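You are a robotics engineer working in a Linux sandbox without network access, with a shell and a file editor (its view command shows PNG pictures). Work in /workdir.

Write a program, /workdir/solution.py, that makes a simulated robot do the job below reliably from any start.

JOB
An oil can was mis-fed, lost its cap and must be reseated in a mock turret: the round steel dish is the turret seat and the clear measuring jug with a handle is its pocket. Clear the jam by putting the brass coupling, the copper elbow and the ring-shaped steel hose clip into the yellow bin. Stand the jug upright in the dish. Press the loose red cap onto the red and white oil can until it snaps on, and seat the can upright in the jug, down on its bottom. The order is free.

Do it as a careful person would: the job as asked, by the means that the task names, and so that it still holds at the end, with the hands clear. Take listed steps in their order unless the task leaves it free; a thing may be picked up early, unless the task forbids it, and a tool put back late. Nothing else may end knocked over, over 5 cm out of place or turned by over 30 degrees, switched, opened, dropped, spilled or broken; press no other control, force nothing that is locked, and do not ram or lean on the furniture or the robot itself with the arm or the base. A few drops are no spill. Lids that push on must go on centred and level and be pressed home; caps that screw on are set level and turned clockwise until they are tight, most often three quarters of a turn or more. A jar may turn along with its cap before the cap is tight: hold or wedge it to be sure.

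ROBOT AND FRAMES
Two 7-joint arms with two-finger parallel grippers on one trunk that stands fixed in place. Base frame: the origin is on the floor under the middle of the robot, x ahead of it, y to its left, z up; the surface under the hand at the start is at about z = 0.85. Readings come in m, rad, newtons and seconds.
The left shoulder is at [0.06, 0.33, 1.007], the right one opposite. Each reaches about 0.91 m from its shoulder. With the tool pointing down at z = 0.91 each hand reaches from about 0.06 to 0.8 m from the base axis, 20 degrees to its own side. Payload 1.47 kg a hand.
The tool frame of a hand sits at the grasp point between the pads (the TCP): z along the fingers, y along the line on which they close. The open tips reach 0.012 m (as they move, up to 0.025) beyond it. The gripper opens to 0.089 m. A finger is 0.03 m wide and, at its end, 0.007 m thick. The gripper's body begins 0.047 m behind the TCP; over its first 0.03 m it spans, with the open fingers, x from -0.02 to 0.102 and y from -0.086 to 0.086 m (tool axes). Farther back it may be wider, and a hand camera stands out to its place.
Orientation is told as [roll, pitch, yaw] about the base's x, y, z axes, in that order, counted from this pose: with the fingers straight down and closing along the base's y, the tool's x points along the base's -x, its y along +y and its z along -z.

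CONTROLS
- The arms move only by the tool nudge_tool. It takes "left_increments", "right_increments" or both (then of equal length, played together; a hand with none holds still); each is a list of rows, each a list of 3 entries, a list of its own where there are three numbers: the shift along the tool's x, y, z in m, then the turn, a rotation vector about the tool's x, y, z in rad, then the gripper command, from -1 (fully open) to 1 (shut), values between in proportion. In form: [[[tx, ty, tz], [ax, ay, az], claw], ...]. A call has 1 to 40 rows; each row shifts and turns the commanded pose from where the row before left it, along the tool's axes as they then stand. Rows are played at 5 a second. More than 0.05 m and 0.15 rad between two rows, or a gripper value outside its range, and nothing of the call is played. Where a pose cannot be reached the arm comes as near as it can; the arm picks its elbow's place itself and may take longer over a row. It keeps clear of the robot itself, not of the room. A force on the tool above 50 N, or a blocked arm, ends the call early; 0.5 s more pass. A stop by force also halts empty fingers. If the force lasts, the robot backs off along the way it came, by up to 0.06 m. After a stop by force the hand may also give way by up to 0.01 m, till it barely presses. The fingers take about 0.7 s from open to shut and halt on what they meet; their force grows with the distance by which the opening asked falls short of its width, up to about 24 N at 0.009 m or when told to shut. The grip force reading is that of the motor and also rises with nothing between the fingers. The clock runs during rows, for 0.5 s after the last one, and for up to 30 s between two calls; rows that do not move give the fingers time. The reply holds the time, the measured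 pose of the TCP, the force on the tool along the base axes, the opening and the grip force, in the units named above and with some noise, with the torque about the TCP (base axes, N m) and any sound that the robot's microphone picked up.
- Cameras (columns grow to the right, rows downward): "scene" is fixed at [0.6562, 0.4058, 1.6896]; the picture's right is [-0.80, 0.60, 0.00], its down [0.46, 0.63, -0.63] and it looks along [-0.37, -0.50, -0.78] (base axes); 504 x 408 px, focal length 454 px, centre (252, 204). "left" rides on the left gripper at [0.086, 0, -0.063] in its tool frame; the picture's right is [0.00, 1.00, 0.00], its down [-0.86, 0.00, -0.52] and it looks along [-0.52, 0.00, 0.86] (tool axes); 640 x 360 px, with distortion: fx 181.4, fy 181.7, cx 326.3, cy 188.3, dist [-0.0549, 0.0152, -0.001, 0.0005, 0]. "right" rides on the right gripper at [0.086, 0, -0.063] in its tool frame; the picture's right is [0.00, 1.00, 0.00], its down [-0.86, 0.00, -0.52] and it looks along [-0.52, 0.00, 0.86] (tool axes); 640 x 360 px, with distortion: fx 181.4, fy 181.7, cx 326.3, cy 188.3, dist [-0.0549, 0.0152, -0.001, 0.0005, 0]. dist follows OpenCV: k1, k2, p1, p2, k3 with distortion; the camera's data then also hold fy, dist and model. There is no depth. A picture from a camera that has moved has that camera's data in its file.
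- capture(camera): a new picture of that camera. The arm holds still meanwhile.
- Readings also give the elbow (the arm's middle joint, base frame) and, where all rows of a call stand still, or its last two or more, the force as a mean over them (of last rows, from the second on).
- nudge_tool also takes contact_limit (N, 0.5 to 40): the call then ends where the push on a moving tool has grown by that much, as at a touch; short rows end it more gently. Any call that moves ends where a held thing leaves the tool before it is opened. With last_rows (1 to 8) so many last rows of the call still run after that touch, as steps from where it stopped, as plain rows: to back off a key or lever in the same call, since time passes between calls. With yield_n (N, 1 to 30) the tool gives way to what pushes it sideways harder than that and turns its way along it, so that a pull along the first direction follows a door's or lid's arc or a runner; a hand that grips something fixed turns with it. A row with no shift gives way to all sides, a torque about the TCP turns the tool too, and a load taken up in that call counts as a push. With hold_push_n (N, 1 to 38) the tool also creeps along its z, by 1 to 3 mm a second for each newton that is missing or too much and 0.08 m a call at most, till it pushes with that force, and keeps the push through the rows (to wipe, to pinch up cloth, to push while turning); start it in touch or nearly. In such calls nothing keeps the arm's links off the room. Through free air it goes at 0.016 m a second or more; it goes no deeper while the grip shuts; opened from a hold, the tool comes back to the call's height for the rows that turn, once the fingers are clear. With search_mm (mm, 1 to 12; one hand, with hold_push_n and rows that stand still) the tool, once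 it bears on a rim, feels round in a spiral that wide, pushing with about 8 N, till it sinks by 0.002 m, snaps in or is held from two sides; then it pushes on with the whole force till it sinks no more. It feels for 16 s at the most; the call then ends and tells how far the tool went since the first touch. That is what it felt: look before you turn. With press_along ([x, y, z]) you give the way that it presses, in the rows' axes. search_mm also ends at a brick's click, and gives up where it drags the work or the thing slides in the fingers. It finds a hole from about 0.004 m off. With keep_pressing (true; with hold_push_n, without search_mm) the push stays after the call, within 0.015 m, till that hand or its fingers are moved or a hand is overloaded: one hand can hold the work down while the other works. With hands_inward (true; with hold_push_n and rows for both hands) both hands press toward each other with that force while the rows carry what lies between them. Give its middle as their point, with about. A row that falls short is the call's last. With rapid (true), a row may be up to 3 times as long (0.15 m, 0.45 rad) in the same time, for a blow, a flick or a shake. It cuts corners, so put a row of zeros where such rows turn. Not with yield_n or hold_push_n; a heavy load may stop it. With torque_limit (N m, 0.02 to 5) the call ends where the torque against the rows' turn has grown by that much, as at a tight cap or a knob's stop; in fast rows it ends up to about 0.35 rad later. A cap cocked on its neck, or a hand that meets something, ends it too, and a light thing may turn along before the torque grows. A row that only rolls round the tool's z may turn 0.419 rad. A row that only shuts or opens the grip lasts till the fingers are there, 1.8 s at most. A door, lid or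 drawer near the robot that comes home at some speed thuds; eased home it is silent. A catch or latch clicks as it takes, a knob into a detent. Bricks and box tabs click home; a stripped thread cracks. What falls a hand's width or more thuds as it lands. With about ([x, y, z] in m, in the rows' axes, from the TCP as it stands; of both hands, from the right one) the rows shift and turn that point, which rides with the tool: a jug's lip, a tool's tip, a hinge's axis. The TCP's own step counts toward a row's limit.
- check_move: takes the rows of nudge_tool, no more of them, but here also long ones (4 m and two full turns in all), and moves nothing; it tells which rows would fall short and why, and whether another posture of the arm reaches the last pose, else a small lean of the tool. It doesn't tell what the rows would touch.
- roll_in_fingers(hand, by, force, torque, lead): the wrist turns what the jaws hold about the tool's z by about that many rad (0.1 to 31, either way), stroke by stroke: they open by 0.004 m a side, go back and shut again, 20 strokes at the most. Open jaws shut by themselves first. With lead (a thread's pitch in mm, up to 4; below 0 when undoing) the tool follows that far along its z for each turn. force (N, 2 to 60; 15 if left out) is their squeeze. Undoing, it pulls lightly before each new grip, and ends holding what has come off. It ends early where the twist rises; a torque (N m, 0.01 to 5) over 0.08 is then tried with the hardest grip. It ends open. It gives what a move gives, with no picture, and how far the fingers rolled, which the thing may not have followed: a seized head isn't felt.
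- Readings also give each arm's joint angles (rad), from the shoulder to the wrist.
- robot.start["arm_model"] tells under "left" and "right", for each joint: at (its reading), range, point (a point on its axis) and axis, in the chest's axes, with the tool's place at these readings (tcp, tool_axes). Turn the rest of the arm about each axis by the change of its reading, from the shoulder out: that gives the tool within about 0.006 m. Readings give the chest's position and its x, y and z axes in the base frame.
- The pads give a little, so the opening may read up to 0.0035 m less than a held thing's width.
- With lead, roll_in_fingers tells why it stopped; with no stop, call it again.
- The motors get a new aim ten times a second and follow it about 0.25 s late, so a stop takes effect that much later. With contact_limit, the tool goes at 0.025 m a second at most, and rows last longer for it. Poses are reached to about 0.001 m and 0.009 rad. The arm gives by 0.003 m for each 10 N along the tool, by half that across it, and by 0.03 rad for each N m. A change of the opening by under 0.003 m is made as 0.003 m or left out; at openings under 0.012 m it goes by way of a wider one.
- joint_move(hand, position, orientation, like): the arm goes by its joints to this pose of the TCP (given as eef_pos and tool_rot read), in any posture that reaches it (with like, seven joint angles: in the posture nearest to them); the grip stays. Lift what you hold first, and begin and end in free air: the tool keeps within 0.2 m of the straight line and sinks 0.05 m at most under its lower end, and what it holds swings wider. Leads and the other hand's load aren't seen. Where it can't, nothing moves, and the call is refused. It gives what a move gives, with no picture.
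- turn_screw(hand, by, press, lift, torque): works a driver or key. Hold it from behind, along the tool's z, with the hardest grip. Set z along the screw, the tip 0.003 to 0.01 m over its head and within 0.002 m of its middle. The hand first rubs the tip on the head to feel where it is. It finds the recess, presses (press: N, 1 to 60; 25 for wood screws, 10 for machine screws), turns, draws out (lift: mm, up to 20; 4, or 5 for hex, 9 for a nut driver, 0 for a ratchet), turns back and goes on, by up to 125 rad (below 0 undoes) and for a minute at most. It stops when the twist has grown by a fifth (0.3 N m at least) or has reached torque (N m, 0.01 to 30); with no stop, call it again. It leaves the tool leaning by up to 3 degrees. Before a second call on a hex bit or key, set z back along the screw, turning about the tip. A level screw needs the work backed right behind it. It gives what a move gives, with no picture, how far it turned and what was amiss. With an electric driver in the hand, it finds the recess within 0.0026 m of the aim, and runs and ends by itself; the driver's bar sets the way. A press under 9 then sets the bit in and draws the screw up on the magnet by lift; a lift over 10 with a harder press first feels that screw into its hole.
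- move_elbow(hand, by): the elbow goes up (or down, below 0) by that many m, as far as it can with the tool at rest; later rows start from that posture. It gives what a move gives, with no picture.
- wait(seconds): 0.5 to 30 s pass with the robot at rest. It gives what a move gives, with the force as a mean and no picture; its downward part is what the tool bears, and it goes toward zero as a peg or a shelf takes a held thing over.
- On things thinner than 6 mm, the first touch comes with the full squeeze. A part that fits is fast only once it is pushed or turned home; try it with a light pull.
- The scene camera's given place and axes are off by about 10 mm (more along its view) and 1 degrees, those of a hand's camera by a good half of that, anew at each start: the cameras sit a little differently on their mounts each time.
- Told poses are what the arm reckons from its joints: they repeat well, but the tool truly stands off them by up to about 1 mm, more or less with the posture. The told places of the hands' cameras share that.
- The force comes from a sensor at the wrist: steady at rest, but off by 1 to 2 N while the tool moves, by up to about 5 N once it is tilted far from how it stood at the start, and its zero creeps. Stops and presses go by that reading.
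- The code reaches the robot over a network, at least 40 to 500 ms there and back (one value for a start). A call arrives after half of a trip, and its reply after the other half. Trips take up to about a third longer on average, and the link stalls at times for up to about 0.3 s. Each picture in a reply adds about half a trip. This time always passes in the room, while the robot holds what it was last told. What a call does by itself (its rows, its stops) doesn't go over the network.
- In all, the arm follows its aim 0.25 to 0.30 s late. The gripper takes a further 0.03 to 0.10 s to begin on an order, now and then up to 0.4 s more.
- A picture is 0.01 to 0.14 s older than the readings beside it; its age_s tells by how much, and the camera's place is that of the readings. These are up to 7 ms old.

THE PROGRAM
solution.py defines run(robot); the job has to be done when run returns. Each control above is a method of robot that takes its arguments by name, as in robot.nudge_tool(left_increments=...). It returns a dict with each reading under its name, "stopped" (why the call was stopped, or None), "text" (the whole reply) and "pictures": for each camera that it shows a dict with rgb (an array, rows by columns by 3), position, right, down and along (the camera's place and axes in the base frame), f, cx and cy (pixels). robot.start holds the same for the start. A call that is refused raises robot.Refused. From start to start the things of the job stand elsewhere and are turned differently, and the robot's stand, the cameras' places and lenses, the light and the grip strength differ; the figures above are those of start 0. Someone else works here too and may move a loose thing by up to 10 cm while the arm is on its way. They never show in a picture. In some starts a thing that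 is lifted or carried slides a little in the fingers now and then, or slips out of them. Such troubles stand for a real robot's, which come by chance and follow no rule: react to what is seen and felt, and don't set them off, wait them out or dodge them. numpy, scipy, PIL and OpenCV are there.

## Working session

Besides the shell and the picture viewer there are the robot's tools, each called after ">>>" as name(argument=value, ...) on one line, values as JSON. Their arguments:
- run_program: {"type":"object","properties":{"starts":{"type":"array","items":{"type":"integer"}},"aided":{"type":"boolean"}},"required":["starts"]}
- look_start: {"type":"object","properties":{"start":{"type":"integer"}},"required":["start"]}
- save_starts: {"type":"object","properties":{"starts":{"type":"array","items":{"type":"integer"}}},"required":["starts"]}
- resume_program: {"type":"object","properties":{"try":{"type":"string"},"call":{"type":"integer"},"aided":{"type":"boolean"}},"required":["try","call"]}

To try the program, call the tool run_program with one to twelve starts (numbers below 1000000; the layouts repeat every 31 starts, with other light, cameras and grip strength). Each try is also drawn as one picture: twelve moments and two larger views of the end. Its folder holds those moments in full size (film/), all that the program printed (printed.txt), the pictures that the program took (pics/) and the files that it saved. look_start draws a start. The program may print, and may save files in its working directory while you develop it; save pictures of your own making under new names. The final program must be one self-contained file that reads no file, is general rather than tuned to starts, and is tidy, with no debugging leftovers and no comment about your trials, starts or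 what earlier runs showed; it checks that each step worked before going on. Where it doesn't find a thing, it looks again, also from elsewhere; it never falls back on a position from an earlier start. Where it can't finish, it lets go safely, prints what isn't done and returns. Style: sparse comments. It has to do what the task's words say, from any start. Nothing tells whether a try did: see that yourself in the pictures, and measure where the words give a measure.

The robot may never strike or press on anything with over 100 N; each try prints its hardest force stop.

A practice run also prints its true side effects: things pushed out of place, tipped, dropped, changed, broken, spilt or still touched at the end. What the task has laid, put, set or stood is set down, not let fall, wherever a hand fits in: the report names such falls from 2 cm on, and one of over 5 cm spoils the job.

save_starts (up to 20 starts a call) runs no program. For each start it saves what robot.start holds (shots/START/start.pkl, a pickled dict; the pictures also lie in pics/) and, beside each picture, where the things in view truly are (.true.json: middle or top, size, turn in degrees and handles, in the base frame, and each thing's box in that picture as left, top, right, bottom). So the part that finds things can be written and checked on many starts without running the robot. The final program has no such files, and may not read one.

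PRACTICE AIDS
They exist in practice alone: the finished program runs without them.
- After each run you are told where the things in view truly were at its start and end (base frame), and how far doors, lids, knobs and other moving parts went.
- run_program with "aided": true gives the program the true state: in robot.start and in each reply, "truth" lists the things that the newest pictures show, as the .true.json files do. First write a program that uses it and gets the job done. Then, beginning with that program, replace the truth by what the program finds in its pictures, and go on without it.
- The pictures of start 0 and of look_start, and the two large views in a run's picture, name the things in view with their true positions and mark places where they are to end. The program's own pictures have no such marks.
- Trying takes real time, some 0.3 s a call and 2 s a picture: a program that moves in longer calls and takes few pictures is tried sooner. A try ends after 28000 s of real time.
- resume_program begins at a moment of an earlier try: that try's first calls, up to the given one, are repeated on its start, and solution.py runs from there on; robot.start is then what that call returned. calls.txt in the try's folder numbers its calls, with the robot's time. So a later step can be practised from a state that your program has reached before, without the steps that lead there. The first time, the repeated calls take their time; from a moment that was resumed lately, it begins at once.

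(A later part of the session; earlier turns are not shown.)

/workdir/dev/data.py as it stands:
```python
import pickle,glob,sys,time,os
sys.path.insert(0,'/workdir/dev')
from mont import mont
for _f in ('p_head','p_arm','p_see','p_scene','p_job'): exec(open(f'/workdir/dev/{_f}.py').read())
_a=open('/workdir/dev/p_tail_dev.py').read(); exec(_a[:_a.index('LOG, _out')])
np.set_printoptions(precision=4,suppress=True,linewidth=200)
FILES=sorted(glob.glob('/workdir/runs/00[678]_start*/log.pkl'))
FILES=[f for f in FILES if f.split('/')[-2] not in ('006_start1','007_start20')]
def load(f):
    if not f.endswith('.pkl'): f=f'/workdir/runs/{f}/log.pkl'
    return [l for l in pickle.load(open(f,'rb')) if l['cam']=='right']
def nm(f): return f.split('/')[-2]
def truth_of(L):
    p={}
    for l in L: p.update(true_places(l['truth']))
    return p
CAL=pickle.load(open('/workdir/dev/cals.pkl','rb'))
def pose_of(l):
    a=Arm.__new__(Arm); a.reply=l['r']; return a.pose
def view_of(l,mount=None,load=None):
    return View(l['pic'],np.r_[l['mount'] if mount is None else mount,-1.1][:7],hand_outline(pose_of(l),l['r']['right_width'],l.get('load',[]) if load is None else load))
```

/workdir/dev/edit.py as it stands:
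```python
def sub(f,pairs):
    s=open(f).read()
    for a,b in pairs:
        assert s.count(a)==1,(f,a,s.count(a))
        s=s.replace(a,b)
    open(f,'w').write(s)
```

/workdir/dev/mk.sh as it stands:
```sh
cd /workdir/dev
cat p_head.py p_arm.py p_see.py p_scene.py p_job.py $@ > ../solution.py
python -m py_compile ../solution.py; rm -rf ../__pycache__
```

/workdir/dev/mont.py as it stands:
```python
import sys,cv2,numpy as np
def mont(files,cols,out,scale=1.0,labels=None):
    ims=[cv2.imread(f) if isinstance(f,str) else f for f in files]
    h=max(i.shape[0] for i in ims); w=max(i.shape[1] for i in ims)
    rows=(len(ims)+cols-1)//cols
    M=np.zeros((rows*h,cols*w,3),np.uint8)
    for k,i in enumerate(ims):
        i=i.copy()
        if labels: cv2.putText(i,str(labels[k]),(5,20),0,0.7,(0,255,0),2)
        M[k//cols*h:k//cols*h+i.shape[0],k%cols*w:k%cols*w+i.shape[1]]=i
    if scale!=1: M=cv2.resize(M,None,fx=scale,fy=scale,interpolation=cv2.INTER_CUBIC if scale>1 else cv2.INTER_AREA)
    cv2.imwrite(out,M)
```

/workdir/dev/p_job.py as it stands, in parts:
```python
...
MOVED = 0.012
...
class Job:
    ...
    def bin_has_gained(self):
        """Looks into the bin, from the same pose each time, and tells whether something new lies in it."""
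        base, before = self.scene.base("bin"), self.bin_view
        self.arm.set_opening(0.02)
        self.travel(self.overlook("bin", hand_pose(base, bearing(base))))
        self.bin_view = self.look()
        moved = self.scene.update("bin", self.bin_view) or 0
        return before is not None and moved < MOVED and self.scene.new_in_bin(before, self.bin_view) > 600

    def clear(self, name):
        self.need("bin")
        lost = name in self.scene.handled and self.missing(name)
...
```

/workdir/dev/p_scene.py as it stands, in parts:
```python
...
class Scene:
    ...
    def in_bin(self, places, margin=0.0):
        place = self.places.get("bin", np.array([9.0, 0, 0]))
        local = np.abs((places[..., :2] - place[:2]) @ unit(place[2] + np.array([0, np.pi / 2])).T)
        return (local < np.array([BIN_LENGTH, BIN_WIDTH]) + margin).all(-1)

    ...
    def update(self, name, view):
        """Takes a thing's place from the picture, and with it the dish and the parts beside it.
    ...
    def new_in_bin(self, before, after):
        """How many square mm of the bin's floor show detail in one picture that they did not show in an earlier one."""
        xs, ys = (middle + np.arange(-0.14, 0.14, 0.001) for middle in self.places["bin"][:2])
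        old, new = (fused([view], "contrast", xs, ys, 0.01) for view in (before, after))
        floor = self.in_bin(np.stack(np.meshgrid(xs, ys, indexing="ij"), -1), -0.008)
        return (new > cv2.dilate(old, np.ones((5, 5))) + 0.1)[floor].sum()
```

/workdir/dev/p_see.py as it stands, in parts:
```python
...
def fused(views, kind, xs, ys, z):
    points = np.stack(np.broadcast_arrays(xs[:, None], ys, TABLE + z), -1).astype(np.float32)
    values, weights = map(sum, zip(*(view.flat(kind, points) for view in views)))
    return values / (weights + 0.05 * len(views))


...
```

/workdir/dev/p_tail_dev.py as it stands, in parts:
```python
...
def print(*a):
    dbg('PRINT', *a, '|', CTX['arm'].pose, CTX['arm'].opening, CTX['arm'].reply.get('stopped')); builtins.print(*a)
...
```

```bash
cd /workdir/dev; cat > s14.py <<'E'
from data import *
for f in sorted(glob.glob(f'/workdir/runs/01[79]_start*/log.pkl')):
    L=load(f); B=[l for l in L if l['tag'].startswith('binlook') or (l['tag']==' bin' and not len(l['load']))]
    V=[view_of(l) for l in B]; s=Scene(); s.places['bin']=truth_of(L[:8])['bin']
    out=[]
    for k in range(len(V)-1):
        xs, ys = (middle + np.arange(-0.14, 0.14, 0.001) for middle in s.places["bin"][:2])
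        old, new = (fused([view], "contrast", xs, ys, 0.01) for view in V[k:k+2])
        floor = s.in_bin(np.stack(np.meshgrid(xs, ys, indexing="ij"), -1), -0.008)
        m=(new > cv2.dilate(old, np.ones((5, 5))) + 0.1)&floor
        out.append((int(m.sum()), int(cv2.morphologyEx(m.astype(np.uint8), cv2.MORPH_OPEN, np.ones((3,3))).sum())))
    print(nm(f),out)
E
python s14.py
```

```text
017_start0 [(5846, 5380), (5369, 4942), (89, 53)]
017_start1 [(5355, 4718), (4324, 3940), (51, 0), (171, 30)]
017_start2 [(4404, 3961), (5387, 4918), (33, 0)]
017_start3 [(4273, 3737), (4890, 4389), (24, 0), (35, 0)]
017_start4 [(3980, 3297), (4687, 4243), (167, 70), (154, 0)]
017_start5 [(4775, 4428), (3092, 2689), (9, 0), (22, 0)]
019_start32 [(1975, 1902), (1722, 1613), (2196, 2163)]
019_start34 [(41, 12), (1644, 1534), (2888, 2821), (12, 0), (1391, 1239)]
019_start35 [(3202, 2754), (2810, 2694), (2084, 1996)]
019_start36 [(34, 0), (1338, 1259), (2919, 2814)]
019_start37 [(1966, 1846), (2534, 2487), (469, 430)]
019_start41 [(163, 18), (3035, 2828), (179, 69)]
019_start50 [(190, 0), (3029, 2786), (2043, 1849)]
019_start52 [(10, 0), (1818, 1786), (2491, 2435), (1960, 1793)]
```

```bash
cd /workdir/runs; grep -h -B1 new_in_bin 01[79]_start*/dbg.txt | grep 'find bin' | awk '{print $7}' | sort -n | tr '\n' ' '
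```

```text
2.00 2.01 2.03 2.03 2.05 2.05 2.14 2.15 2.15 2.16 2.16 2.17 2.18 2.19 2.19 2.19 2.19 2.22 2.23 2.23 2.23 2.24 2.26 2.32 2.33 2.35 2.37 
```

```bash
cd /workdir/dev; python - <<'E'
from edit import sub
sub('p_job.py',[('''        moved = self.scene.update("bin", self.bin_view) or 0
        return before is not None and moved < MOVED and self.scene.new_in_bin(before, self.bin_view) > 600
''','''        moved = self.scene.update("bin", self.bin_view)
        if before is None or moved is None or moved > MOVED:
            return False
        return self.scene.new_in_bin(before, self.bin_view) > 400
''')])
sub('p_scene.py',[('''        return (new > cv2.dilate(old, np.ones((5, 5))) + 0.1)[floor].sum()
''','''        changed = floor & (new > cv2.dilate(old, np.ones((5, 5))) + 0.1)
        return cv2.morphologyEx(changed.astype(np.uint8), cv2.MORPH_OPEN, np.ones((3, 3))).sum()
''')])
E
sh mk.sh p_tail_dev.py p_tail_edge3.py
```

```text
(no output)
```

>>> run_program(starts=[35,36,37,41,50,52], aided=true)

```text
start 35: the program ran to its end; ended at 386 s after 176 calls; force stops 0; side effects: none; picture: runs/020_start35/film.png
truly, at the start (base frame, m): fluxed brass coupling middle [0.381, -0.285, 0.878], turned -19.0 degrees; parts bin middle [0.419, -0.49, 0.912], turned 90.0 degrees; copper elbow middle [0.4, -0.23, 0.876], turned -19.0 degrees; hose clip middle [0.574, -0.257, 0.856], turned -168.0 degrees; measuring jug middle [0.456, 0.108, 0.922], turned -63.0 degrees; steel parts dish middle [0.391, -0.257, 0.871], turned -19.0 degrees; penetrating oil can middle [0.54, -0.178, 0.931], turned 99.0 degrees; copper pipe offcut middle [0.401, -0.465, 0.862], turned 3.0 degrees; lid middle [0.41, -0.1, 0.873], turned 0.0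 degrees; copper pipe offcut middle [0.389, -0.497, 0.862], turned 0.0 degrees; copper pipe offcut middle [0.401, -0.517, 0.862], turned -3.0 degrees; washing-up liquid middle [0.72, -0.06, 0.962], turned -90.0 degrees
truly, at the end (base frame, m): fluxed brass coupling middle [0.455, -0.465, 0.876], turned 89.0 degrees; parts bin middle [0.425, -0.489, 0.912], turned 90.0 degrees; copper elbow middle [0.448, -0.52, 0.866], turned 12.0 degrees; measuring jug middle [0.395, -0.271, 0.936], turned -62.0 degrees; steel parts dish middle [0.391, -0.257, 0.871], turned -18.0 degrees; penetrating oil can middle [0.389, -0.257, 0.949], turned 98.0 degrees; lid middle [0.389, -0.257, 1.021], turned -1.0 degrees; kitchen scale tare button middle [0.434, 0.325, 0.869], slid to -0.0 (shut 0.0, open 0.002)
truly, parts that move: kitchen scale tare button slides from 0 (shut) to 2 (open) mm: -0 at the start, -0 to -0 on the way, -0 at the end
clear clip: the fingers did not get all the way down
clear clip: the fingers did not get all the way down
clear coupling: the fingers did not get all the way down
clear coupling: the arm fell short
clear coupling: it slipped out of the fingers
Done.

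start 36: the program ran to its end; ended at 408 s after 187 calls; force stops 0; side effects: none; picture: runs/020_start36/film.png
truly, at the start (base frame, m): fluxed brass coupling middle [0.38, -0.3, 0.878], turned 166.0 degrees; parts bin middle [0.374, -0.572, 0.912], turned 15.0 degrees; copper elbow middle [0.366, -0.356, 0.876], turned 166.0 degrees; hose clip middle [0.58, -0.352, 0.856], turned 126.0 degrees; measuring jug middle [0.388, 0.141, 0.922], turned 132.0 degrees; steel parts dish middle [0.373, -0.329, 0.871], turned 166.0 degrees; penetrating oil can middle [0.49, -0.09, 0.931], turned 58.0 degrees; lid middle [0.36, -0.1, 0.873], turned 0.0 degrees; washing-up liquid middle [0.67, -0.06, 0.962], turned -90.0 degrees
truly, at the end (base frame, m): fluxed brass coupling middle [0.422, -0.547, 0.868], turned 102.0 degrees; parts bin middle [0.374, -0.572, 0.912], turned 15.0 degrees; copper elbow middle [0.418, -0.613, 0.866], turned 103.0 degrees; hose clip middle [0.349, -0.63, 0.873], turned 14.0 degrees; measuring jug middle [0.363, -0.318, 0.936], turned 132.0 degrees; steel parts dish middle [0.373, -0.329, 0.871], turned 166.0 degrees; penetrating oil can middle [0.373, -0.331, 0.949], turned 58.0 degrees; lid middle [0.373, -0.331, 1.021], turned 0.0 degrees; copper pipe offcut middle [0.36, -0.545, 0.862], turned -75.0 degrees; copper pipe offcut middle [0.343, -0.562, 0.862], turned -78.0 degrees; kitchen scale tare button middle [0.384, 0.325, 0.869], slid to -0.0 (shut 0.0, open 0.002); kitchen scale middle [0.47, 0.38, 0.859], turned -90.0 degrees
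truly, parts that move: kitchen scale tare button slides from 0 (shut) to 2 (open) mm: -0 at the start, -0 to -0 on the way, -0 at the end
Done.

start 37: the program ran to its end; ended at 376 s after 166 calls; force stops 0; side effects: none; picture: runs/020_start37/film.png
truly, at the start (base frame, m): fluxed brass coupling middle [0.364, -0.291, 0.878], turned 140.0 degrees; parts bin middle [0.376, -0.555, 0.912], turned -175.0 degrees; copper elbow middle [0.327, -0.335, 0.876], turned 140.0 degrees; hose clip middle [0.525, -0.412, 0.856], turned -94.0 degrees; measuring jug middle [0.406, 0.16, 0.922], turned -115.0 degrees; steel parts dish middle [0.345, -0.314, 0.871], turned 140.0 degrees; penetrating oil can middle [0.545, -0.162, 0.931], turned -141.0 degrees; lid middle [0.36, -0.05, 0.873], turned 0.0 degrees; washing-up liquid middle [0.67, -0.01, 0.962], turned -90.0 degrees
truly, at the end (base frame, m): fluxed brass coupling middle [0.381, -0.486, 0.869], turned 41.0 degrees; parts bin middle [0.396, -0.548, 0.912], turned -170.0 degrees; copper elbow middle [0.359, -0.517, 0.866], turned -73.0 degrees; hose clip middle [0.419, -0.499, 0.873], turned 12.0 degrees; measuring jug middle [0.338, -0.331, 0.936], turned -116.0 degrees; steel parts dish middle [0.345, -0.314, 0.871], turned 140.0 degrees; penetrating oil can middle [0.346, -0.317, 0.949], turned -140.0 degrees; lid middle [0.346, -0.317, 1.021], turned 1.0 degrees; copper pipe offcut middle [0.375, -0.573, 0.862], turned 102.0 degrees; copper pipe offcut middle [0.419, -0.562, 0.862], turned 97.0 degrees; copper pipe offcut middle [0.402, -0.58, 0.862], turned 99.0 degrees; kitchen scale tare button middle [0.384, 0.375, 0.869], slid to -0.0 (shut 0.0, open 0.002); kitchen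 scale middle [0.47, 0.43, 0.859], turned -90.0 degrees
truly, parts that move: kitchen scale tare button slides from 0 (shut) to 2 (open) mm: -0 at the start, -0 to -0 on the way, -0 at the end
clear clip: stopped in row 18 (right hand): the arm was blocked (forearm on something outside); the commanded pose is now the measured one
Done.

start 41: the program ran to its end; ended at 380 s after 169 calls; force stops 0; side effects: none; picture: runs/020_start41/film.png
truly, at the start (base frame, m): fluxed brass coupling middle [0.319, -0.341, 0.878], turned -151.0 degrees; parts bin middle [0.306, -0.606, 0.912], turned 94.0 degrees; copper elbow middle [0.348, -0.391, 0.876], turned -151.0 degrees; hose clip middle [0.531, -0.472, 0.856], turned 2.0 degrees; measuring jug middle [0.44, 0.161, 0.922], turned -79.0 degrees; steel parts dish middle [0.334, -0.367, 0.871], turned -151.0 degrees; penetrating oil can middle [0.396, -0.042, 0.931], turned 11.0 degrees; lid middle [0.31, -0.05, 0.873], turned 0.0 degrees; washing-up liquid middle [0.62, -0.01, 0.962], turned -90.0 degrees
truly, at the end (base frame, m): fluxed brass coupling middle [0.333, -0.549, 0.88], turned 66.0 degrees; parts bin middle [0.306, -0.606, 0.912], turned 94.0 degrees; copper elbow middle [0.356, -0.574, 0.866], turned 10.0 degrees; hose clip middle [0.359, -0.645, 0.873], turned 95.0 degrees; measuring jug middle [0.334, -0.381, 0.936], turned -79.0 degrees; steel parts dish middle [0.334, -0.367, 0.871], turned -151.0 degrees; penetrating oil can middle [0.333, -0.371, 0.949], turned 10.0 degrees; lid middle [0.333, -0.371, 1.021], turned 0.0 degrees; kitchen scale tare button middle [0.334, 0.375, 0.869], slid to -0.0 (shut 0.0, open 0.002); kitchen scale middle [0.42, 0.43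, 0.859], turned -90.0 degrees; copper pipe offcut middle [0.276, -0.615, 0.862], turned 4.0 degrees; copper pipe offcut middle [0.29, -0.634, 0.862], turned 1.0 degrees
truly, parts that move: kitchen scale tare button slides from 0 (shut) to 2 (open) mm: -0 at the start, -0 to -0 on the way, -0 at the end
clear coupling: stopped in row 31 (right hand): the arm was blocked (forearm on something outside); the commanded pose is now the measured one
clear coupling: stopped in row 2 (right hand): the arm was blocked (forearm on something outside); the commanded pose is now the measured one
Done.

start 50: the program ran to its end; ended at 372 s after 162 calls; force stops 0; side effects: none; picture: runs/020_start50/film.png
truly, at the start (base frame, m): fluxed brass coupling middle [0.314, -0.252, 0.878], turned -144.0 degrees; parts bin middle [0.42, -0.505, 0.912], turned 90.0 degrees; copper elbow middle [0.349, -0.299, 0.876], turned -144.0 degrees; hose clip middle [0.499, -0.326, 0.856], turned -8.0 degrees; measuring jug middle [0.312, 0.092, 0.922], turned -97.0 degrees; steel parts dish middle [0.332, -0.276, 0.871], turned -144.0 degrees; penetrating oil can middle [0.632, -0.2, 0.931], turned 60.0 degrees; lid middle [0.36, -0.05, 0.873], turned 0.0 degrees; washing-up liquid middle [0.67, -0.01, 0.962], turned -90.0 degrees
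truly, at the end (base frame, m): fluxed brass coupling middle [0.448, -0.451, 0.88], turned 62.0 degrees; parts bin middle [0.42, -0.505, 0.912], turned 90.0 degrees; copper elbow middle [0.467, -0.477, 0.866], turned 3.0 degrees; hose clip middle [0.469, -0.546, 0.873], turned 75.0 degrees; measuring jug middle [0.33, -0.291, 0.936], turned -96.0 degrees; steel parts dish middle [0.332, -0.276, 0.871], turned -144.0 degrees; penetrating oil can middle [0.333, -0.274, 0.949], turned 59.0 degrees; lid middle [0.333, -0.274, 1.021], turned 0.0 degrees; copper pipe offcut middle [0.39, -0.512, 0.862], turned 0.0 degrees; copper pipe offcut middle [0.402, -0.532, 0.862], turned -3.0 degrees; kitchen scale tare button middle [0.384, 0.375, 0.869], slid to -0.0 (shut 0.0, open 0.002); kitchen scale middle [0.47, 0.43, 0.859], turned -90.0 degrees
truly, parts that move: kitchen scale tare button slides from 0 (shut) to 2 (open) mm: -0 at the start, -0 to -0 on the way, -0 at the end
clear coupling: it is out of reach
clear coupling: it is out of reach
Done.

start 52: the program ran to its end; ended at 902 s after 405 calls; force stops 0; side effects: none; picture: runs/020_start52/film.png
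truly, at the start (base frame, m): fluxed brass coupling middle [0.39, -0.238, 0.878], turned 0.0 degrees; parts bin middle [0.372, -0.463, 0.912], turned -173.0 degrees; copper elbow middle [0.39, -0.18, 0.876], turned 0.0 degrees; hose clip middle [0.546, -0.27, 0.856], turned 129.0 degrees; measuring jug middle [0.436, 0.148, 0.922], turned 165.0 degrees; steel parts dish middle [0.39, -0.208, 0.871], turned 0.0 degrees; penetrating oil can middle [0.498, -0.021, 0.931], turned 19.0 degrees; lid middle [0.36, -0.05, 0.873], turned 0.0 degrees; washing-up liquid middle [0.67, -0.01, 0.962], turned -90.0 degrees; kitchen scale tare button middle [0.384, 0.375, 0.869], slid to -0.0 (shut 0.0, open 0.002); funnel middle [0.69, 0.19, 0.912], turned 30.0 degrees
truly, at the end (base frame, m): fluxed brass coupling middle [0.405, -0.245, 0.89], turned 44.0 degrees; parts bin middle [0.372, -0.463, 0.912], turned -173.0 degrees; copper elbow middle [0.333, -0.434, 0.866], turned -45.0 degrees; hose clip middle [0.416, -0.422, 0.86], turned 18.0 degrees; measuring jug middle [0.433, 0.172, 0.922], turned -148.0 degrees; steel parts dish middle [0.39, -0.208, 0.871], turned -1.0 degrees; penetrating oil can middle [0.499, -0.022, 0.931], turned 19.0 degrees; lid middle [0.499, -0.022, 1.003], turned 0.0 degrees; washing-up liquid middle [0.67, -0.01, 0.962], turned -90.0 degrees; lab beaker middle [0.748, -0.108, 0.897], turned 0.0 degrees; funnel middle [0.69, 0.19, 0.912], turned 30.0 degrees; kitchen scale tare button middle [0.384, 0.375, 0.869], slid to -0.0 (shut 0.0, open 0.002); kitchen scale middle [0.47, 0.43, 0.859], turned -90.0 degrees
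truly, parts that move: kitchen scale tare button slides from 0 (shut) to 2 (open) mm: -0 at the start, -0 to -0 on the way, -0 at the end
clear clip: it slipped out of the fingers
clear coupling: it slipped out of the fingers
clear coupling: the coupling is not where it was seen
clear coupling: the coupling is not where it was seen
clear coupling: the coupling is nowhere to be seen
clear coupling: the coupling is not where it was seen
clear coupling: the coupling is nowhere to be seen
clear coupling: the coupling is not where it was seen
clear coupling: the coupling is not where it was seen
clear coupling: the coupling is nowhere to be seen
clear coupling: the coupling is nowhere to be seen
clear coupling: the arm fell short
clear coupling: the coupling is not where it was seen
stand jug: the jug has moved
stand jug: the arm fell short
stand jug: the arm fell short
stand jug: the arm fell short
stand jug: the arm fell short
stand jug: the arm fell short
stand jug: the arm fell short
stand jug: the arm fell short
stand jug: it slipped out of the fingers
cap can: the arm fell short
Not done: the coupling is not in the bin; the jug does not stand in the dish; the can is not seated in the jug.
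```

```bash
cd /workdir/runs; grep -v -e 'n7' -e fit_cap 020_start52/dbg.txt | cut -c1-190 | sed -n 1,140p
```

```text
   0.0 STEP get_bearings
  28.3   fit_mount [7] 132
  28.3 mount [-0.0006  0.0062  0.0103  0.014   0.001  -0.0161 -1.2993]
  41.8   find cap n1 pic 7 1.68 [ 0.3601 -0.0503  0.    ] err 0.1 -0.3 0 1.04 0.93 0.24 0.24
  48.4   find cap n1 pic 8 1.66 [ 0.3626 -0.053   0.    ] err 2.6 -3.0 0 0.90 0.84 0.45 0.43
  48.4   fit_mount [9] 178
  48.4 mount [-0.0027  0.0077  0.0077  0.0157  0.0084 -0.0159 -1.2304]
  48.4 STEP clear clip
  62.9   find bin n1 pic 9 2.28 [ 0.3707 -0.4638  1.6755] err -1.3 -0.8 0 2.03 1.34
  62.9   choose [ 0.5385 -0.2659  0.8776 -0.4363  0.8378  0.    ]
  67.4   find clip n1 pic 10 1.17 [ 0.5412 -0.273   1.0472] err -1.2 -0.1 21 0.58 0.52
  67.4   choose [ 0.5374 -0.2667  0.8776 -0.2618  0.8378  0.    ]
  73.2   find clip n1 pic 11 1.57 [ 0.5393 -0.2726  0.6981] err -3.1 0.3 1 0.50 0.43
  73.2   touch [ 0.5379 -0.2679  0.8782] [-1.8, -0.8, -1.3]
  76.4   find clip n1 pic 12 1.76 [ 0.5399 -0.2721  0.8727] err -2.5 0.8 11 0.43 0.30
  79.4 take clip 0.0406
  80.9   choose [ 0.5036 -0.2773  0.8791 -0.2089 -0.733   0.    ]
  85.2   touch [ 0.5035 -0.2774  0.885 ] [1.2, 0.6, 0.9]
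  93.5 STOOD clip None
  96.8   find bin n1 pic 13 2.27 [ 0.3706 -0.4644  1.6755] err -1.4 -1.4 0 2.03 1.31
  96.8 new_in_bin 0
 121.6   choose [ 0.4768 -0.2719  0.8744 -0.2269  0.      0.    ]
 135.7   find standing_clip n1 pic 21 1.16 [ 0.4784 -0.2724  1.2741] err 3.8 -0.5 86 0.83S 0.81S 0.79 0.43 0.41
 135.7   choose [ 0.4811 -0.2701  0.877   2.8449  0.2094  0.    ]
 145.6   find standing_clip n1 pic 22 0.96 [ 0.4759 -0.2711  1.2043] err 1.4 0.9 81 0.79S 0.77S 0.76 0.68 0.53
 148.6   find standing_clip n1 pic 23 0.93 [ 0.4763 -0.2718  1.6406] err 1.8 0.2 107 0.83 0.79S 0.73S 0.53 0.48
 150.7 take clip 0.0512
 150.7   choose [ 0.3993 -0.4134  0.8845  0.3665  0.2269  0.    ]
 150.7   STOP stopped in row 4 (right hand): the held thing left the tool; the commanded pose is now the measured one
 152.4 PRINT clear clip: it slipped out of the fingers | [ 0.4803 -0.2713  0.9837  2.841   0.21   -0.0029] 0.0 stopped in row 4 (right hand): the held thing left the tool; the commanded pose
 153.3   choose [ 0.4812 -0.2684  0.8744 -0.2967  0.      0.    ]
 159.7   find standing_clip n1 pic 24 1.14 [ 0.4767 -0.2802  1.2392] err 5.2 3.5 86 0.87S 0.82S 0.72 0.49 0.31
 159.7   choose [ 0.4812 -0.2786  0.8785  2.81    0.4189  0.    ]
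 175.1   find standing_clip n1 pic 25 1.04 [ 0.4779 -0.2855  1.309 ] err 6.4 -1.8 90 0.87S 0.71S 0.64 0.61 0.44
 178.1   find standing_clip n1 pic 26 0.97 [ 0.4817 -0.2805  1.6057] err 9.1 1.2 108 0.94S 0.86 0.69S 0.56 0.48
 180.1 take clip 0.0509
 180.1   choose [ 0.4011 -0.4321  0.8845  0.1047  0.2269  0.    ]
 191.4   find bin n1 pic 27 1.39 [ 0.3708 -0.4633  1.693 ] err -1.2 -0.3 0 0.98 0.95
 191.4   choose [ 0.3999 -0.4295  0.8845  0.1222  0.2269  0.    ]
 193.1   touch [ 0.4006 -0.4291  0.8976] [-0.4, -0.3, -0.6]
 199.2 set_down True [ 0.0007  0.0004  0.0131  0.001   0.0001 -0.0019]
 206.9   find bin n1 pic 28 2.19 [ 0.3708 -0.4642  1.6755] err -1.2 -1.2 0 1.98 1.26
 206.9 new_in_bin 1542
 206.9 STEP clear elbow
 206.9   choose [ 0.3891 -0.1872  0.8915 -1.5359  0.      0.    ]
 211.9   find dish n1 pic 29 1.60 [ 0.3883 -0.2075  0.    ] err -1.7 0.5 0 0.60 0.58
 211.9   find coupling n1 pic 29 1.80 [ 0.39   -0.2394 -0.0349] err 0.0 -1.4 -2 0.77 0.60 0.59 0.52
 211.9   find elbow n1 pic 29 1.73 [ 0.4006 -0.1938  1.5359] err -0.9 -2.2 -2 1.17 1.08 0.88 0.84
 211.9   choose [ 0.3888 -0.1874  0.8915 -1.6057  0.      0.    ]
 217.0   find elbow n1 pic 30 1.39 [ 0.4018 -0.197   1.5359] err 0.3 -5.5 -2 0.95 0.93 0.87 0.80
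 219.9   find elbow n1 pic 31 1.06 [ 0.4007 -0.1859  1.501 ] err -0.8 5.6 -4 0.81 0.80 0.57 0.54
 221.9 take elbow 0.0461
 221.9   choose [ 0.3347 -0.4365  0.8852 -2.7751  0.2269  0.    ]
 228.2   find bin n1 pic 32 1.41 [ 0.372  -0.4619  1.6755] err 0.0 1.1 0 1.18 1.10
 228.2   choose [ 0.3359 -0.4342  0.8852 -2.7751  0.2269  0.    ]
 229.7   touch [ 0.3356 -0.4342  0.8941] [0.3, 0.6, 1.3]
 236.0 set_down True [-0.0003  0.      0.0089 -0.001  -0.0029 -0.002 ]
 245.6   find bin n1 pic 33 2.25 [ 0.3706 -0.4643  1.6755] err -1.4 -1.3 0 1.96 1.27
 245.6 new_in_bin 2591
 245.6 STEP clear coupling
 245.6   choose [ 0.3833 -0.2392  0.8963 -0.0349  0.8378  0.    ]
 249.7   find dish n1 pic 34 2.18 [ 0.3876 -0.2082  0.    ] err -2.4 -0.2 0 0.59 0.53
 249.7   find coupling n1 pic 34 2.35 [ 0.3871 -0.2384  0.    ] err -2.9 -0.4 0 0.69 0.64 0.54 0.51
 249.7   choose [ 0.3805 -0.2384  0.8963  0.      0.8378  0.    ]
 253.7   find coupling n1 pic 35 2.21 [ 0.3875 -0.2379  0.    ] err -2.5 0.1 0 0.91 0.87 0.62 0.52
 257.1   find coupling n1 pic 36 1.24 [ 0.3879 -0.238   0.    ] err -2.1 0.0 0 0.94 0.85 0.77 0.54
 259.0 take coupling 0.0307
 260.5   choose [ 0.487  -0.326   0.8867  0.3275 -0.733   0.    ]
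 260.5   STOP stopped in row 1 (right hand): the held thing left the tool; the commanded pose is now the measured one
 260.5   heard thud [ 0.3803 -0.2385  0.999 ] [-1.6, -1.1, -1.6]
 261.3 PRINT clear coupling: it slipped out of the fingers | [ 0.3803 -0.2385  0.999  -0.0044  0.836   0.002 ] 0.0 stopped in row 1 (right hand): the held thing left the tool; the commanded 
 261.3   choose [ 0.3736 -0.2385  0.8963 -0.      0.8378  0.    ]
 262.9   find dish n1 pic 37 2.19 [ 0.3883 -0.2086  0.    ] err -1.7 -0.6 0 0.61 0.51
 262.9   find coupling n1 pic 37 1.06 [ 0.3938 -0.2461  0.2967] err -8.2 -5.1 -72 1.01 0.66 0.59 0.53
 262.9   choose [ 0.3874 -0.248   0.8963  0.2967  0.8378  0.    ]
 265.1   find dish n1 pic 38 2.39 [ 0.3883 -0.2091  0.    ] err -1.7 -1.1 0 0.64 0.55
 265.1   find coupling n1 pic 38 0.98 [ 0.4101 -0.2358  0.6458] err 8.1 5.2 -52 0.84 0.61 0.56 0.51
 265.1   choose [ 0.3874 -0.248   0.8963  0.2967  0.8378  0.    ]
 268.3   find dish n1 pic 39 1.63 [ 0.389  -0.2077  0.    ] err -1.0 0.3 0 0.49 0.46
 268.3   find coupling n1 pic 39 0.93 [ 0.4058 -0.2443  2.5133] err 3.8 -3.3 54 0.91 0.90 0.87 0.66
 268.3 PRINT clear coupling: the coupling is not where it was seen | [ 0.3218 -0.1976  0.9865 -0.5966  0.836   0.    ] 0.0413 None
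 295.4   choose [ 0.3986 -0.2304  0.8932  1.9024  0.      0.    ]
 310.6   find dish n1 pic 47 1.11 [ 0.39   -0.2092  0.    ] err 0.0 -1.2 0 0.46 0.37
 310.6   find coupling n1 pic 47 1.05 [ 0.3256 -0.3538 -0.0349] err -76.4 -112.8 -91 0.93 0.90 0.81 0.69
 310.6   choose [ 0.3258 -0.3489  0.8808 -1.6057  0.8378  0.    ]
 324.9   find coupling n1 pic 48 0.80 [ 0.2497 -0.459   1.7628] err -152.3 -218.0 12 0.70 0.55 0.38 0.35
 324.9   choose [ 0.3258 -0.3489  0.8808 -1.6057  0.8378  0.    ]
 329.4   find coupling n1 pic 49 1.17 [ 0.4004 -0.2436  0.6632] err -1.6 -2.6 -51 0.80 0.74 0.60 0.55
 329.4   choose [ 0.4004 -0.2436  0.8932  0.6632  0.      0.    ]
 336.5   find dish n1 pic 50 1.87 [ 0.3897 -0.2081  0.    ] err -0.3 -0.1 0 0.55 0.48
 336.5   find coupling n1 pic 50 0.83 [ 0.405  -0.3442 -0.0698] err 3.0 -103.2 -93 0.83 0.72 0.71 0.70
 336.5   choose [ 0.4004 -0.2436  0.8932  0.6632  0.      0.    ]
 339.6   find dish n1 pic 51 2.32 [ 0.3901 -0.2083  0.    ] err 0.1 -0.3 0 0.63 0.59
 339.6   find coupling n1 pic 51 0.80 [ 0.4079 -0.2456  3.0194] err 5.9 -4.6 84 0.74 0.66 0.57 0.54
 339.6 PRINT clear coupling: the coupling is not where it was seen | [ 0.345  -0.2298  0.987  -0.2386  0.     -0.004 ] 0.0413 None
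 365.9 PRINT clear coupling: the coupling is nowhere to be seen | [ 0.5045 -0.3291  1.1507 -1.5669  0.176  -0.002 ] 0.0198 None
 398.2   choose [ 0.3955 -0.2476  0.8932 -2.0944  0.      0.    ]
 408.8   find dish n1 pic 66 1.81 [ 0.3886 -0.2079  0.    ] err -1.4 0.1 0 0.62 0.46
 408.8   find coupling n1 pic 66 0.92 [ 0.4051 -0.2451  1.5359] err 3.1 -4.1 0 0.62 0.51 0.46 0.46
 408.8   choose [ 0.3955 -0.2476  0.8932 -2.0944  0.      0.    ]
 413.3   find dish n1 pic 67 2.15 [ 0.39   -0.2085  0.    ] err -0.0 -0.5 0 0.61 0.53
 413.3   find coupling n1 pic 67 0.96 [ 0.4028 -0.2447  1.6057] err 0.8 -3.7 3 0.66 0.56 0.53 0.49
 413.3 PRINT clear coupling: the coupling is not where it was seen | [ 0.3745 -0.1926  0.9832 -1.1986 -0.005   0.005 ] 0.0413 None
 439.7 PRINT clear coupling: the coupling is nowhere to be seen | [ 0.5132 -0.3826  1.1499 -2.0961  0.176   0.003 ] 0.0198 None
 439.7 STEP stand_clear
 447.8 STEP clear coupling
 473.7   choose [ 0.402  -0.2411  0.8972 -1.501   0.4189  0.    ]
 483.6   find dish n1 pic 82 1.99 [ 0.3894 -0.2074  0.    ] err -0.6 0.6 0 0.50 0.41
 483.6   find coupling n1 pic 82 0.95 [ 0.4095 -0.2534  2.0595] err 7.5 -12.4 28 0.79 0.75 0.73 0.60
 483.6   choose [ 0.402  -0.2411  0.8972 -1.501   0.4189  0.    ]
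 488.1   find dish n1 pic 83 2.18 [ 0.3894 -0.2078  0.    ] err -0.6 0.2 0 0.57 0.51
 488.1   find coupling n1 pic 83 1.01 [ 0.3927 -0.2359  2.5482] err -9.3 5.1 57 0.89 0.78 0.72 0.60
 488.1   choose [ 0.3909 -0.2347  0.8958 -0.5934  0.2094  0.    ]
 490.2   find dish n1 pic 84 2.29 [ 0.39   -0.2081  0.    ] err -0.0 -0.1 0 0.58 0.55
 490.2   find coupling n1 pic 84 1.03 [ 0.4143 -0.2391  0.5585] err 12.3 1.9 -56 0.79 0.68 0.67 0.62
 490.2   choose [ 0.4126 -0.2363  0.8951 -1.0123  0.4189  0.    ]
 493.9   find dish n1 pic 85 2.29 [ 0.3891 -0.2074  0.    ] err -0.9 0.6 0 0.51 0.46
 493.9   find coupling n1 pic 85 0.92 [ 0.3993 -0.2314  1.5359] err -2.7 9.6 0 0.83 0.81 0.66 0.65
 493.9   choose [ 0.4126 -0.2363  0.8951 -1.0123  0.4189  0.    ]
 497.0   find dish n1 pic 86 2.31 [ 0.3891 -0.2086  0.    ] err -0.9 -0.6 0 0.62 0.47
 497.0   find coupling n1 pic 86 0.90 [ 0.4089 -0.2369  0.6109] err 6.9 4.1 -54 0.78 0.76 0.57 0.55
 497.0 PRINT clear coupling: the coupling is not where it was seen | [ 0.3617 -0.2339  0.9836 -0.1074  0.419  -0.0018] 0.064 None
 521.3   choose [ 0.3976 -0.2307  0.8932  1.9897  0.      0.    ]
 534.6   find dish n1 pic 94 1.25 [ 0.3899 -0.2093  0.    ] err -0.1 -1.3 0 0.42 0.40
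 534.6   find coupling n1 pic 94 1.03 [ 0.3201 -0.3544 -0.0349] err -81.9 -113.4 -91 0.91 0.90 0.86 0.75
 534.6   choose [ 0.3203 -0.3494  0.8808 -1.6057  0.8378  0.    ]
 549.9   find coupling n1 pic 95 0.80 [ 0.2556 -0.4564  1.7802] err -146.4 -215.4 13 0.61 0.57 0.35 0.34
 549.9   choose [ 0.3203 -0.3494  0.8808 -1.6057  0.8378  0.    ]
 553.0   find coupling n1 pic 96 1.11 [ 0.4013 -0.2416  0.6632] err -0.7 -0.6 -51 0.78 0.76 0.57 0.51
 553.0   choose [ 0.398  -0.2441  0.8972  0.6632  0.4189  0.    ]
 560.4   find dish n1 pic 97 2.66 [ 0.3892 -0.2087  0.    ] err -0.8 -0.7 0 0.55 0.55
 560.4   find coupling n1 pic 97 0.88 [ 0.4124 -0.2355  0.6458] err 10.4 5.5 -52 0.80 0.69 0.57 0.51
 560.4   choose [ 0.4013 -0.2416  0.8932  0.6632  0.      0.    ]
 566.3   find dish n1 pic 98 2.22 [ 0.3898 -0.2082  0.    ] err -0.2 -0.2 0 0.67 0.59
 566.3   find coupling n1 pic 98 0.83 [ 0.4081 -0.2459  3.0194] err 6.1 -4.9 84 0.70 0.64 0.62 0.54
 566.3 PRINT clear coupling: the coupling is not where it was seen | [ 0.3447 -0.2292  0.9824 -0.2346  0.005   0.    ] 0.0406 None
 590.7 PRINT clear coupling: the coupling is nowhere to be seen | [ 0.5174 -0.3459  1.1494 -2.0946  0.175   0.    ] 0.0198 None
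 624.5 PRINT clear coupling: the coupling is nowhere to be seen | [ 0.4423 -0.3454  1.15   -1.5817  0.174   0.0049] 0.0198 None
 656.8   choose [ 0.3985 -0.2301  0.8932  1.9024  0.      0.    ]
 671.2   find dish n1 pic 120 1.19 [ 0.3899 -0.209   0.    ] err -0.1 -1.0 0 0.50 0.39
```

View /workdir/runs/020_start52/film.png

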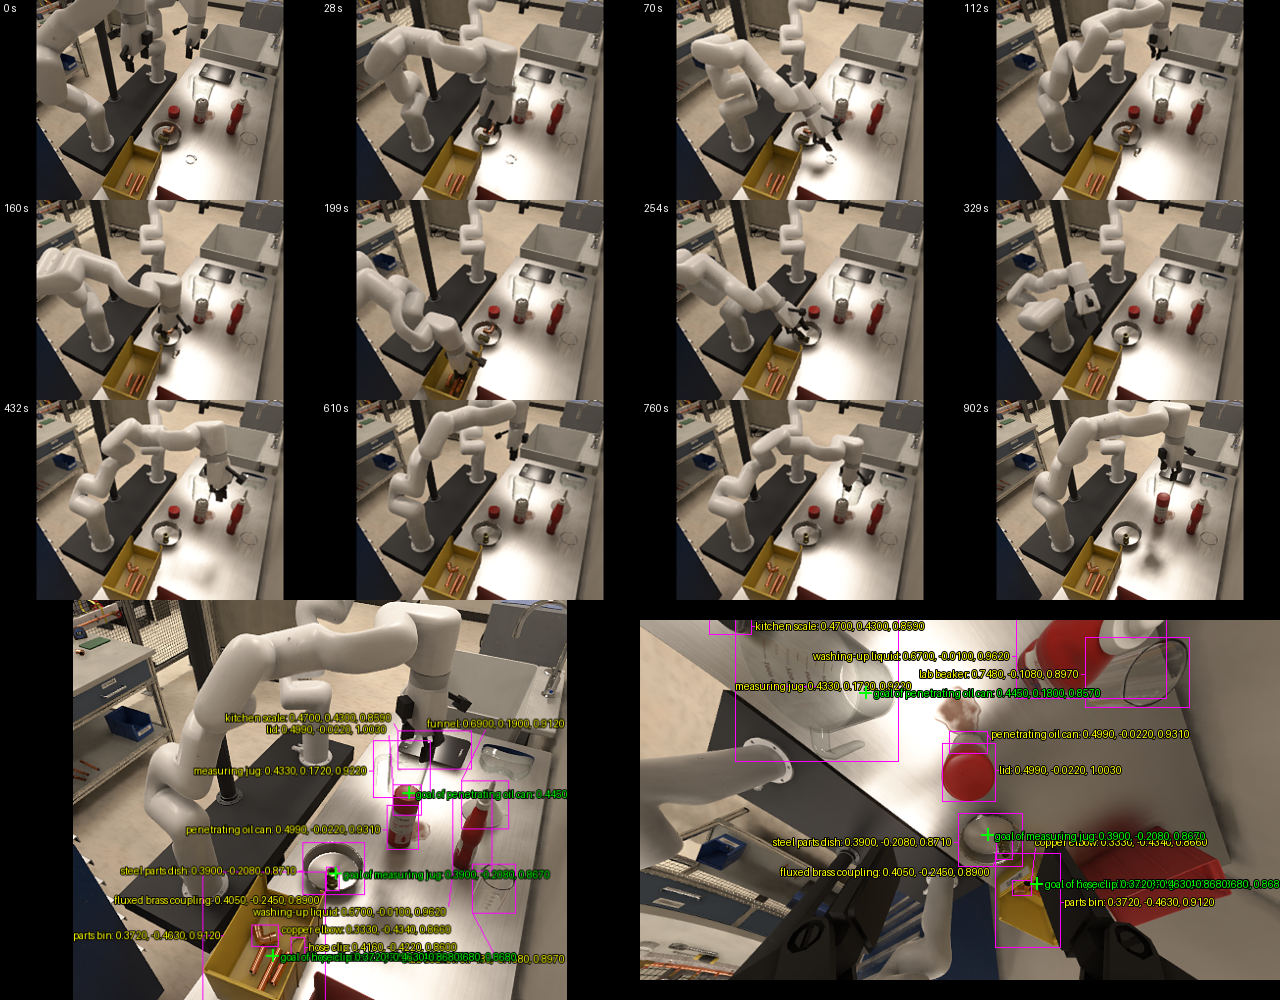

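```bash
cd /workdir/runs; grep -v -e 'n7' -e fit_cap 020_start52/dbg.txt | cut -c1-190 | sed -n 140,230p; grep -n "" 020_start52/calls.txt | sed -n '300,385p' | cut -c1-220
```

```text
 671.2   find dish n1 pic 120 1.19 [ 0.3899 -0.209   0.    ] err -0.1 -1.0 0 0.50 0.39
 671.2   find coupling n1 pic 120 1.02 [ 0.324  -0.354  -0.0349] err -78.0 -113.0 -91 0.93 0.89 0.84 0.72
 671.2   choose [ 0.3242 -0.349   0.8808 -1.6057  0.8378  0.    ]
 685.7   find coupling n1 pic 121 0.81 [ 0.2508 -0.4579  1.7628] err -151.2 -216.9 12 0.65 0.56 0.39 0.37
 685.7   choose [ 0.3242 -0.349   0.8808 -1.6057  0.8378  0.    ]
 690.5   find coupling n1 pic 122 1.18 [ 0.4002 -0.2434  0.6632] err -1.8 -2.4 -51 0.87 0.79 0.53 0.53
 690.5   choose [ 0.3982 -0.2409  0.8951 -0.9076  0.4189  0.    ]
 694.8 PRINT clear coupling: the arm fell short | [ 0.3699 -0.2012  0.9886 -0.9098  0.414   0.0018] 0.064 None
 694.8   choose [ 0.4002 -0.2434  0.8909  2.234   0.      0.    ]
 702.7   find dish n1 pic 123 1.54 [ 0.3907 -0.2082  0.    ] err 0.7 -0.2 0 0.55 0.35
 702.7   find coupling n1 pic 123 1.08 [ 0.4143 -0.2391  0.4887] err 12.3 1.9 -61 0.94 0.91 0.83 0.82
 702.7   choose [ 0.4143 -0.2391  0.8909  2.0595  0.      0.    ]
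 704.8   find dish n1 pic 124 1.31 [ 0.3902 -0.2088  0.    ] err 0.2 -0.8 0 0.50 0.40
 704.8   find coupling n1 pic 124 0.95 [ 0.4106 -0.2419  0.5236] err 8.6 -0.9 -58 0.92 0.84 0.72 0.70
 704.8   choose [ 0.4151 -0.2407  0.8935  2.0595  0.2094  0.    ]
 709.3   find dish n1 pic 125 2.75 [ 0.3902 -0.2082  0.    ] err 0.2 -0.2 0 0.56 0.55
 709.3   find coupling n1 pic 125 0.65 [ 0.4055 -0.3416  2.9147] err 3.5 -100.6 77 0.65 0.61 0.53 0.48
 709.3 PRINT clear coupling: the coupling is not where it was seen | [ 0.386  -0.3034  1.0222  1.163   0.211   0.002 ] 0.064 None
 709.3 STEP stand_clear
 711.2 STEP stand_jug
 711.2   choose [ 0.4351  0.0902  0.987  -0.2793  0.      0.069 ]
 716.6   find jug n1 pic 126 2.04 [0.4509 0.1422 2.8623] err 1.1 -2.1 0 0.61 0.45
 716.6   choose [ 0.435   0.0869  0.987  -0.2793  0.      0.069 ]
 722.3   find jug n1 pic 127 1.33 [0.5056 0.1585 2.8623] err 0.8 1.2 0 0.61 0.51
 722.3 PRINT stand jug: the jug has moved | [ 0.4343  0.0874  1.0275 -0.2755  0.002   0.067 ] 0.04 None
 724.2   choose [ 0.4898  0.1032  0.987  -0.2793  0.      0.069 ]
 726.1   find jug n1 pic 128 1.37 [0.5056 0.1572 3.1416] err 0.7 -0.1 15 0.62 0.62
 726.1   choose [ 0.4897  0.102   0.987  -0.2793  0.      0.069 ]
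 731.5   find jug n1 pic 129 1.37 [0.5043 0.1576 1.9548] err -0.5 0.3 -52 0.56 0.49
 734.9   find jug n1 pic 130 1.25 [0.5042 0.1579 1.9548] err -0.6 0.6 -52 0.50 0.43
 738.0 take jug 0.0061
 740.3 weight 1.70
 740.3   choose [ 0.3736 -0.2629  1.0018 -0.2753  0.004   0.073 ]
 746.4   find dish n1 pic 131 2.64 [ 0.3898 -0.2091  0.    ] err -0.2 -1.1 0 0.67 0.54
 746.4   choose [ 0.3732 -0.2638  1.0018 -0.2753  0.004   0.073 ]
 747.7 PRINT stand jug: the arm fell short | [ 0.3739 -0.2643  1.0532 -0.2751  0.007   0.075 ] 0.0061 None
 754.7 PRINT stand jug: the arm fell short | [ 0.4883  0.1031  1.0319 -0.2754  0.002   0.073 ] 0.0061 None
 756.4   touch [0.4896 0.1031 0.9878] [0.0, 0.3, -1.0]
 786.6   choose [ 0.4942  0.1029  0.987  -0.2094  0.      0.069 ]
 798.7   find jug n1 pic 139 1.34 [0.5051 0.1577 2.9322] err 0.2 0.2 2 0.67 0.51
 798.7   choose [ 0.4931  0.1015  0.987  -0.2094  0.      0.069 ]
 804.1   find jug n1 pic 140 1.35 [0.5039 0.1582 2.5831] err -1.0 0.6 -18 0.54 0.47
 807.4   find jug n1 pic 141 1.15 [0.5033 0.1588 2.0246] err -1.6 1.3 -49 0.53 0.47
 810.2 take jug 0.0061
 812.4 weight 1.60
 812.4   choose [ 0.3914 -0.2658  0.9988  0.0523  0.002   0.063 ]
 817.8   find dish n1 pic 142 2.51 [ 0.3901 -0.2089  0.    ] err 0.1 -0.9 0 0.74 0.51
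 817.8   choose [ 0.3918 -0.2675  0.9988  0.0523  0.002   0.063 ]
 819.2 PRINT stand jug: the arm fell short | [ 0.3924 -0.269   1.0502  0.0579  0.004   0.065 ] 0.0061 None
 825.4 PRINT stand jug: the arm fell short | [ 0.4914  0.1017  1.0248 -0.2117 -0.002   0.059 ] 0.0061 None
 826.4   choose [ 0.3499 -0.2516  0.9988 -0.7331  0.002   0.063 ]
 831.6   find dish n1 pic 143 2.40 [ 0.3899 -0.2087  0.    ] err -0.1 -0.7 0 0.79 0.65
 831.6   choose [ 0.3497 -0.2514  0.9988 -0.7331  0.002   0.063 ]
 832.9 PRINT stand jug: the arm fell short | [ 0.3504 -0.2521  1.0502 -0.73    0.009   0.07  ] 0.0061 None
 838.9 PRINT stand jug: the arm fell short | [ 0.4909  0.1012  1.0267 -0.2135  0.002   0.059 ] 0.0061 None
 840.0   choose [ 0.4068 -0.2649  0.9988  0.3141  0.002   0.063 ]
 845.1   find dish n1 pic 144 2.31 [ 0.3904 -0.2091  0.    ] err 0.4 -1.1 0 0.72 0.58
 845.1   choose [ 0.4073 -0.2653  0.9988  0.3141  0.002   0.063 ]
 846.3 PRINT stand jug: the arm fell short | [ 0.4095 -0.2664  1.0504  0.3123 -0.005   0.063 ] 0.0061 None
 847.2   STOP stopped in row 22 (right hand): the held thing left the tool; the commanded pose is now the measured one
 852.0 PRINT stand jug: it slipped out of the fingers | [ 0.4884  0.1016  1.0444 -0.2045  0.002   0.061 ] 0.0 stopped in row 22 (right hand): the held thing left the tool; the commanded pose
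 852.0 STEP stand_clear
 853.5 STEP cap_can
 853.5   choose [ 0.3586 -0.052   0.8741 -0.5236  0.      0.    ]
 857.6 PRINT cap can: the arm fell short | [ 0.309  -0.0233  0.9557 -0.5236 -0.004   0.002 ] 0.0851 None
 858.5   choose [ 0.3586 -0.052   0.8741  0.7854  0.      0.    ]
 861.9   find cap n1 pic 145 1.57 [ 0.3586 -0.0556  0.    ] err -1.4 -5.6 0 0.86 0.84 0.50 0.45
 861.9   choose [ 0.3598 -0.0498  0.8741  0.7854  0.      0.    ]
 867.6   find cap n1 pic 146 1.36 [ 0.3542 -0.0578  0.    ] err -5.8 -7.8 0 1.03 0.89 0.39 0.35
 870.3   find cap n1 pic 147 0.97 [ 0.3662 -0.0403  0.    ] err 6.2 9.7 0 0.70 0.59 0.21 0.11
 872.3 take cap 0.0659
 872.3   choose [ 0.4986 -0.0207  1.0052  0.7836  0.004  -0.003 ]
 875.7   find can n1 pic 148 1.85 [ 0.4983 -0.0216  0.    ] err 0.3 -0.6 0 0.36 0.33
 875.7   choose [ 0.4983 -0.0219  1.0052  0.7836  0.004  -0.003 ]
 875.7   choose [ 0.4993 -0.022   1.0036  0.7836  0.004  -0.003 ]
 880.2   touch [ 0.4992 -0.0214  1.0064] [-0.2, -0.2, 0.2]
 883.0 set_down True [-0.0001  0.0006  0.0028  0.002  -0.001  -0.004 ]
 885.1   heard snap [ 0.4995 -0.0218  1.0049] [-4.2, -1.0, 13.2]
 889.5 weight 2.90
 889.5   touch [ 0.4998 -0.0226  1.005 ] [0.3, 0.0, -2.5]
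 891.3 take cap 0.0659
 891.3 STEP stand_clear
 894.3   touch [ 0.4992 -0.0224  1.0053] [0.1, 0.4, -3.1]
 901.8 PRINT Not done: the coupling is not in the bin; the jug does not stand in the dish; the can is not seated in the jug. | [ 0.499  -0.0232  1.1698  0.7876  0.014  -0.    ] 0.08 None
300:300 704.8 s nudge_tool
301:301 705.0 s capture
302:302 709.3 s nudge_tool
303:303 709.5 s capture
304:304 711.2 s nudge_tool
305:305 716.6 s nudge_tool
306:306 716.8 s capture
307:307 718.9 s wait
308:308 720.6 s nudge_tool
309:309 722.3 s nudge_tool
310:310 722.4 s capture
311:311 724.2 s nudge_tool
312:312 726.1 s nudge_tool
313:313 726.2 s capture
314:314 728.4 s wait
315:315 729.9 s nudge_tool
316:316 731.5 s nudge_tool
317:317 731.7 s capture
318:318 734.9 s nudge_tool
319:319 735.0 s capture
320:320 738.0 s nudge_tool
321:321 739.1 s nudge_tool
322:322 740.3 s wait
323:323 746.4 s nudge_tool
324:324 746.6 s capture
325:325 747.7 s nudge_tool
326:326 748.6 s nudge_tool
327:327 754.7 s nudge_tool
328:328 755.6 s nudge_tool
329:329 756.4 s nudge_tool
330:330 759.6 s nudge_tool
331:331 761.0 s nudge_tool
332:332 762.4 s nudge_tool
333:333 766.6 s nudge_tool
334:334 766.8 s capture
335:335 769.2 s nudge_tool
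336:336 769.3 s capture
337:337 771.6 s nudge_tool
338:338 771.7 s capture
339:339 775.0 s nudge_tool
340:340 775.1 s capture
341:341 778.9 s nudge_tool
342:342 779.1 s capture
343:343 782.1 s nudge_tool
344:344 782.2 s capture
345:345 786.6 s nudge_tool
346:346 787.0 s capture
347:347 798.7 s nudge_tool
348:348 798.8 s capture
349:349 801.0 s wait
350:350 802.5 s nudge_tool
351:351 804.1 s nudge_tool
352:352 804.3 s capture
353:353 807.4 s nudge_tool
354:354 807.6 s capture
355:355 810.2 s nudge_tool
356:356 811.3 s nudge_tool
357:357 812.4 s wait
358:358 817.8 s nudge_tool
359:359 818.1 s capture
360:360 819.2 s nudge_tool
361:361 820.2 s nudge_tool
362:362 825.4 s nudge_tool
363:363 826.4 s nudge_tool
364:364 831.6 s nudge_tool
365:365 831.8 s capture
366:366 832.9 s nudge_tool
367:367 833.8 s nudge_tool
368:368 838.9 s nudge_tool
369:369 840.0 s nudge_tool
370:370 845.1 s nudge_tool
371:371 845.2 s capture
372:372 846.3 s nudge_tool
373:373 847.2 s nudge_tool
374:374 852.0 s nudge_tool
375:375 853.5 s nudge_tool
376:376 857.6 s nudge_tool
377:377 858.5 s nudge_tool
378:378 861.9 s nudge_tool
379:379 862.0 s capture
380:380 863.9 s nudge_tool
381:381 867.6 s nudge_tool
382:382 867.7 s capture
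383:383 870.3 s nudge_tool
384:384 870.5 s capture
385:385 872.3 s nudge_tool
```

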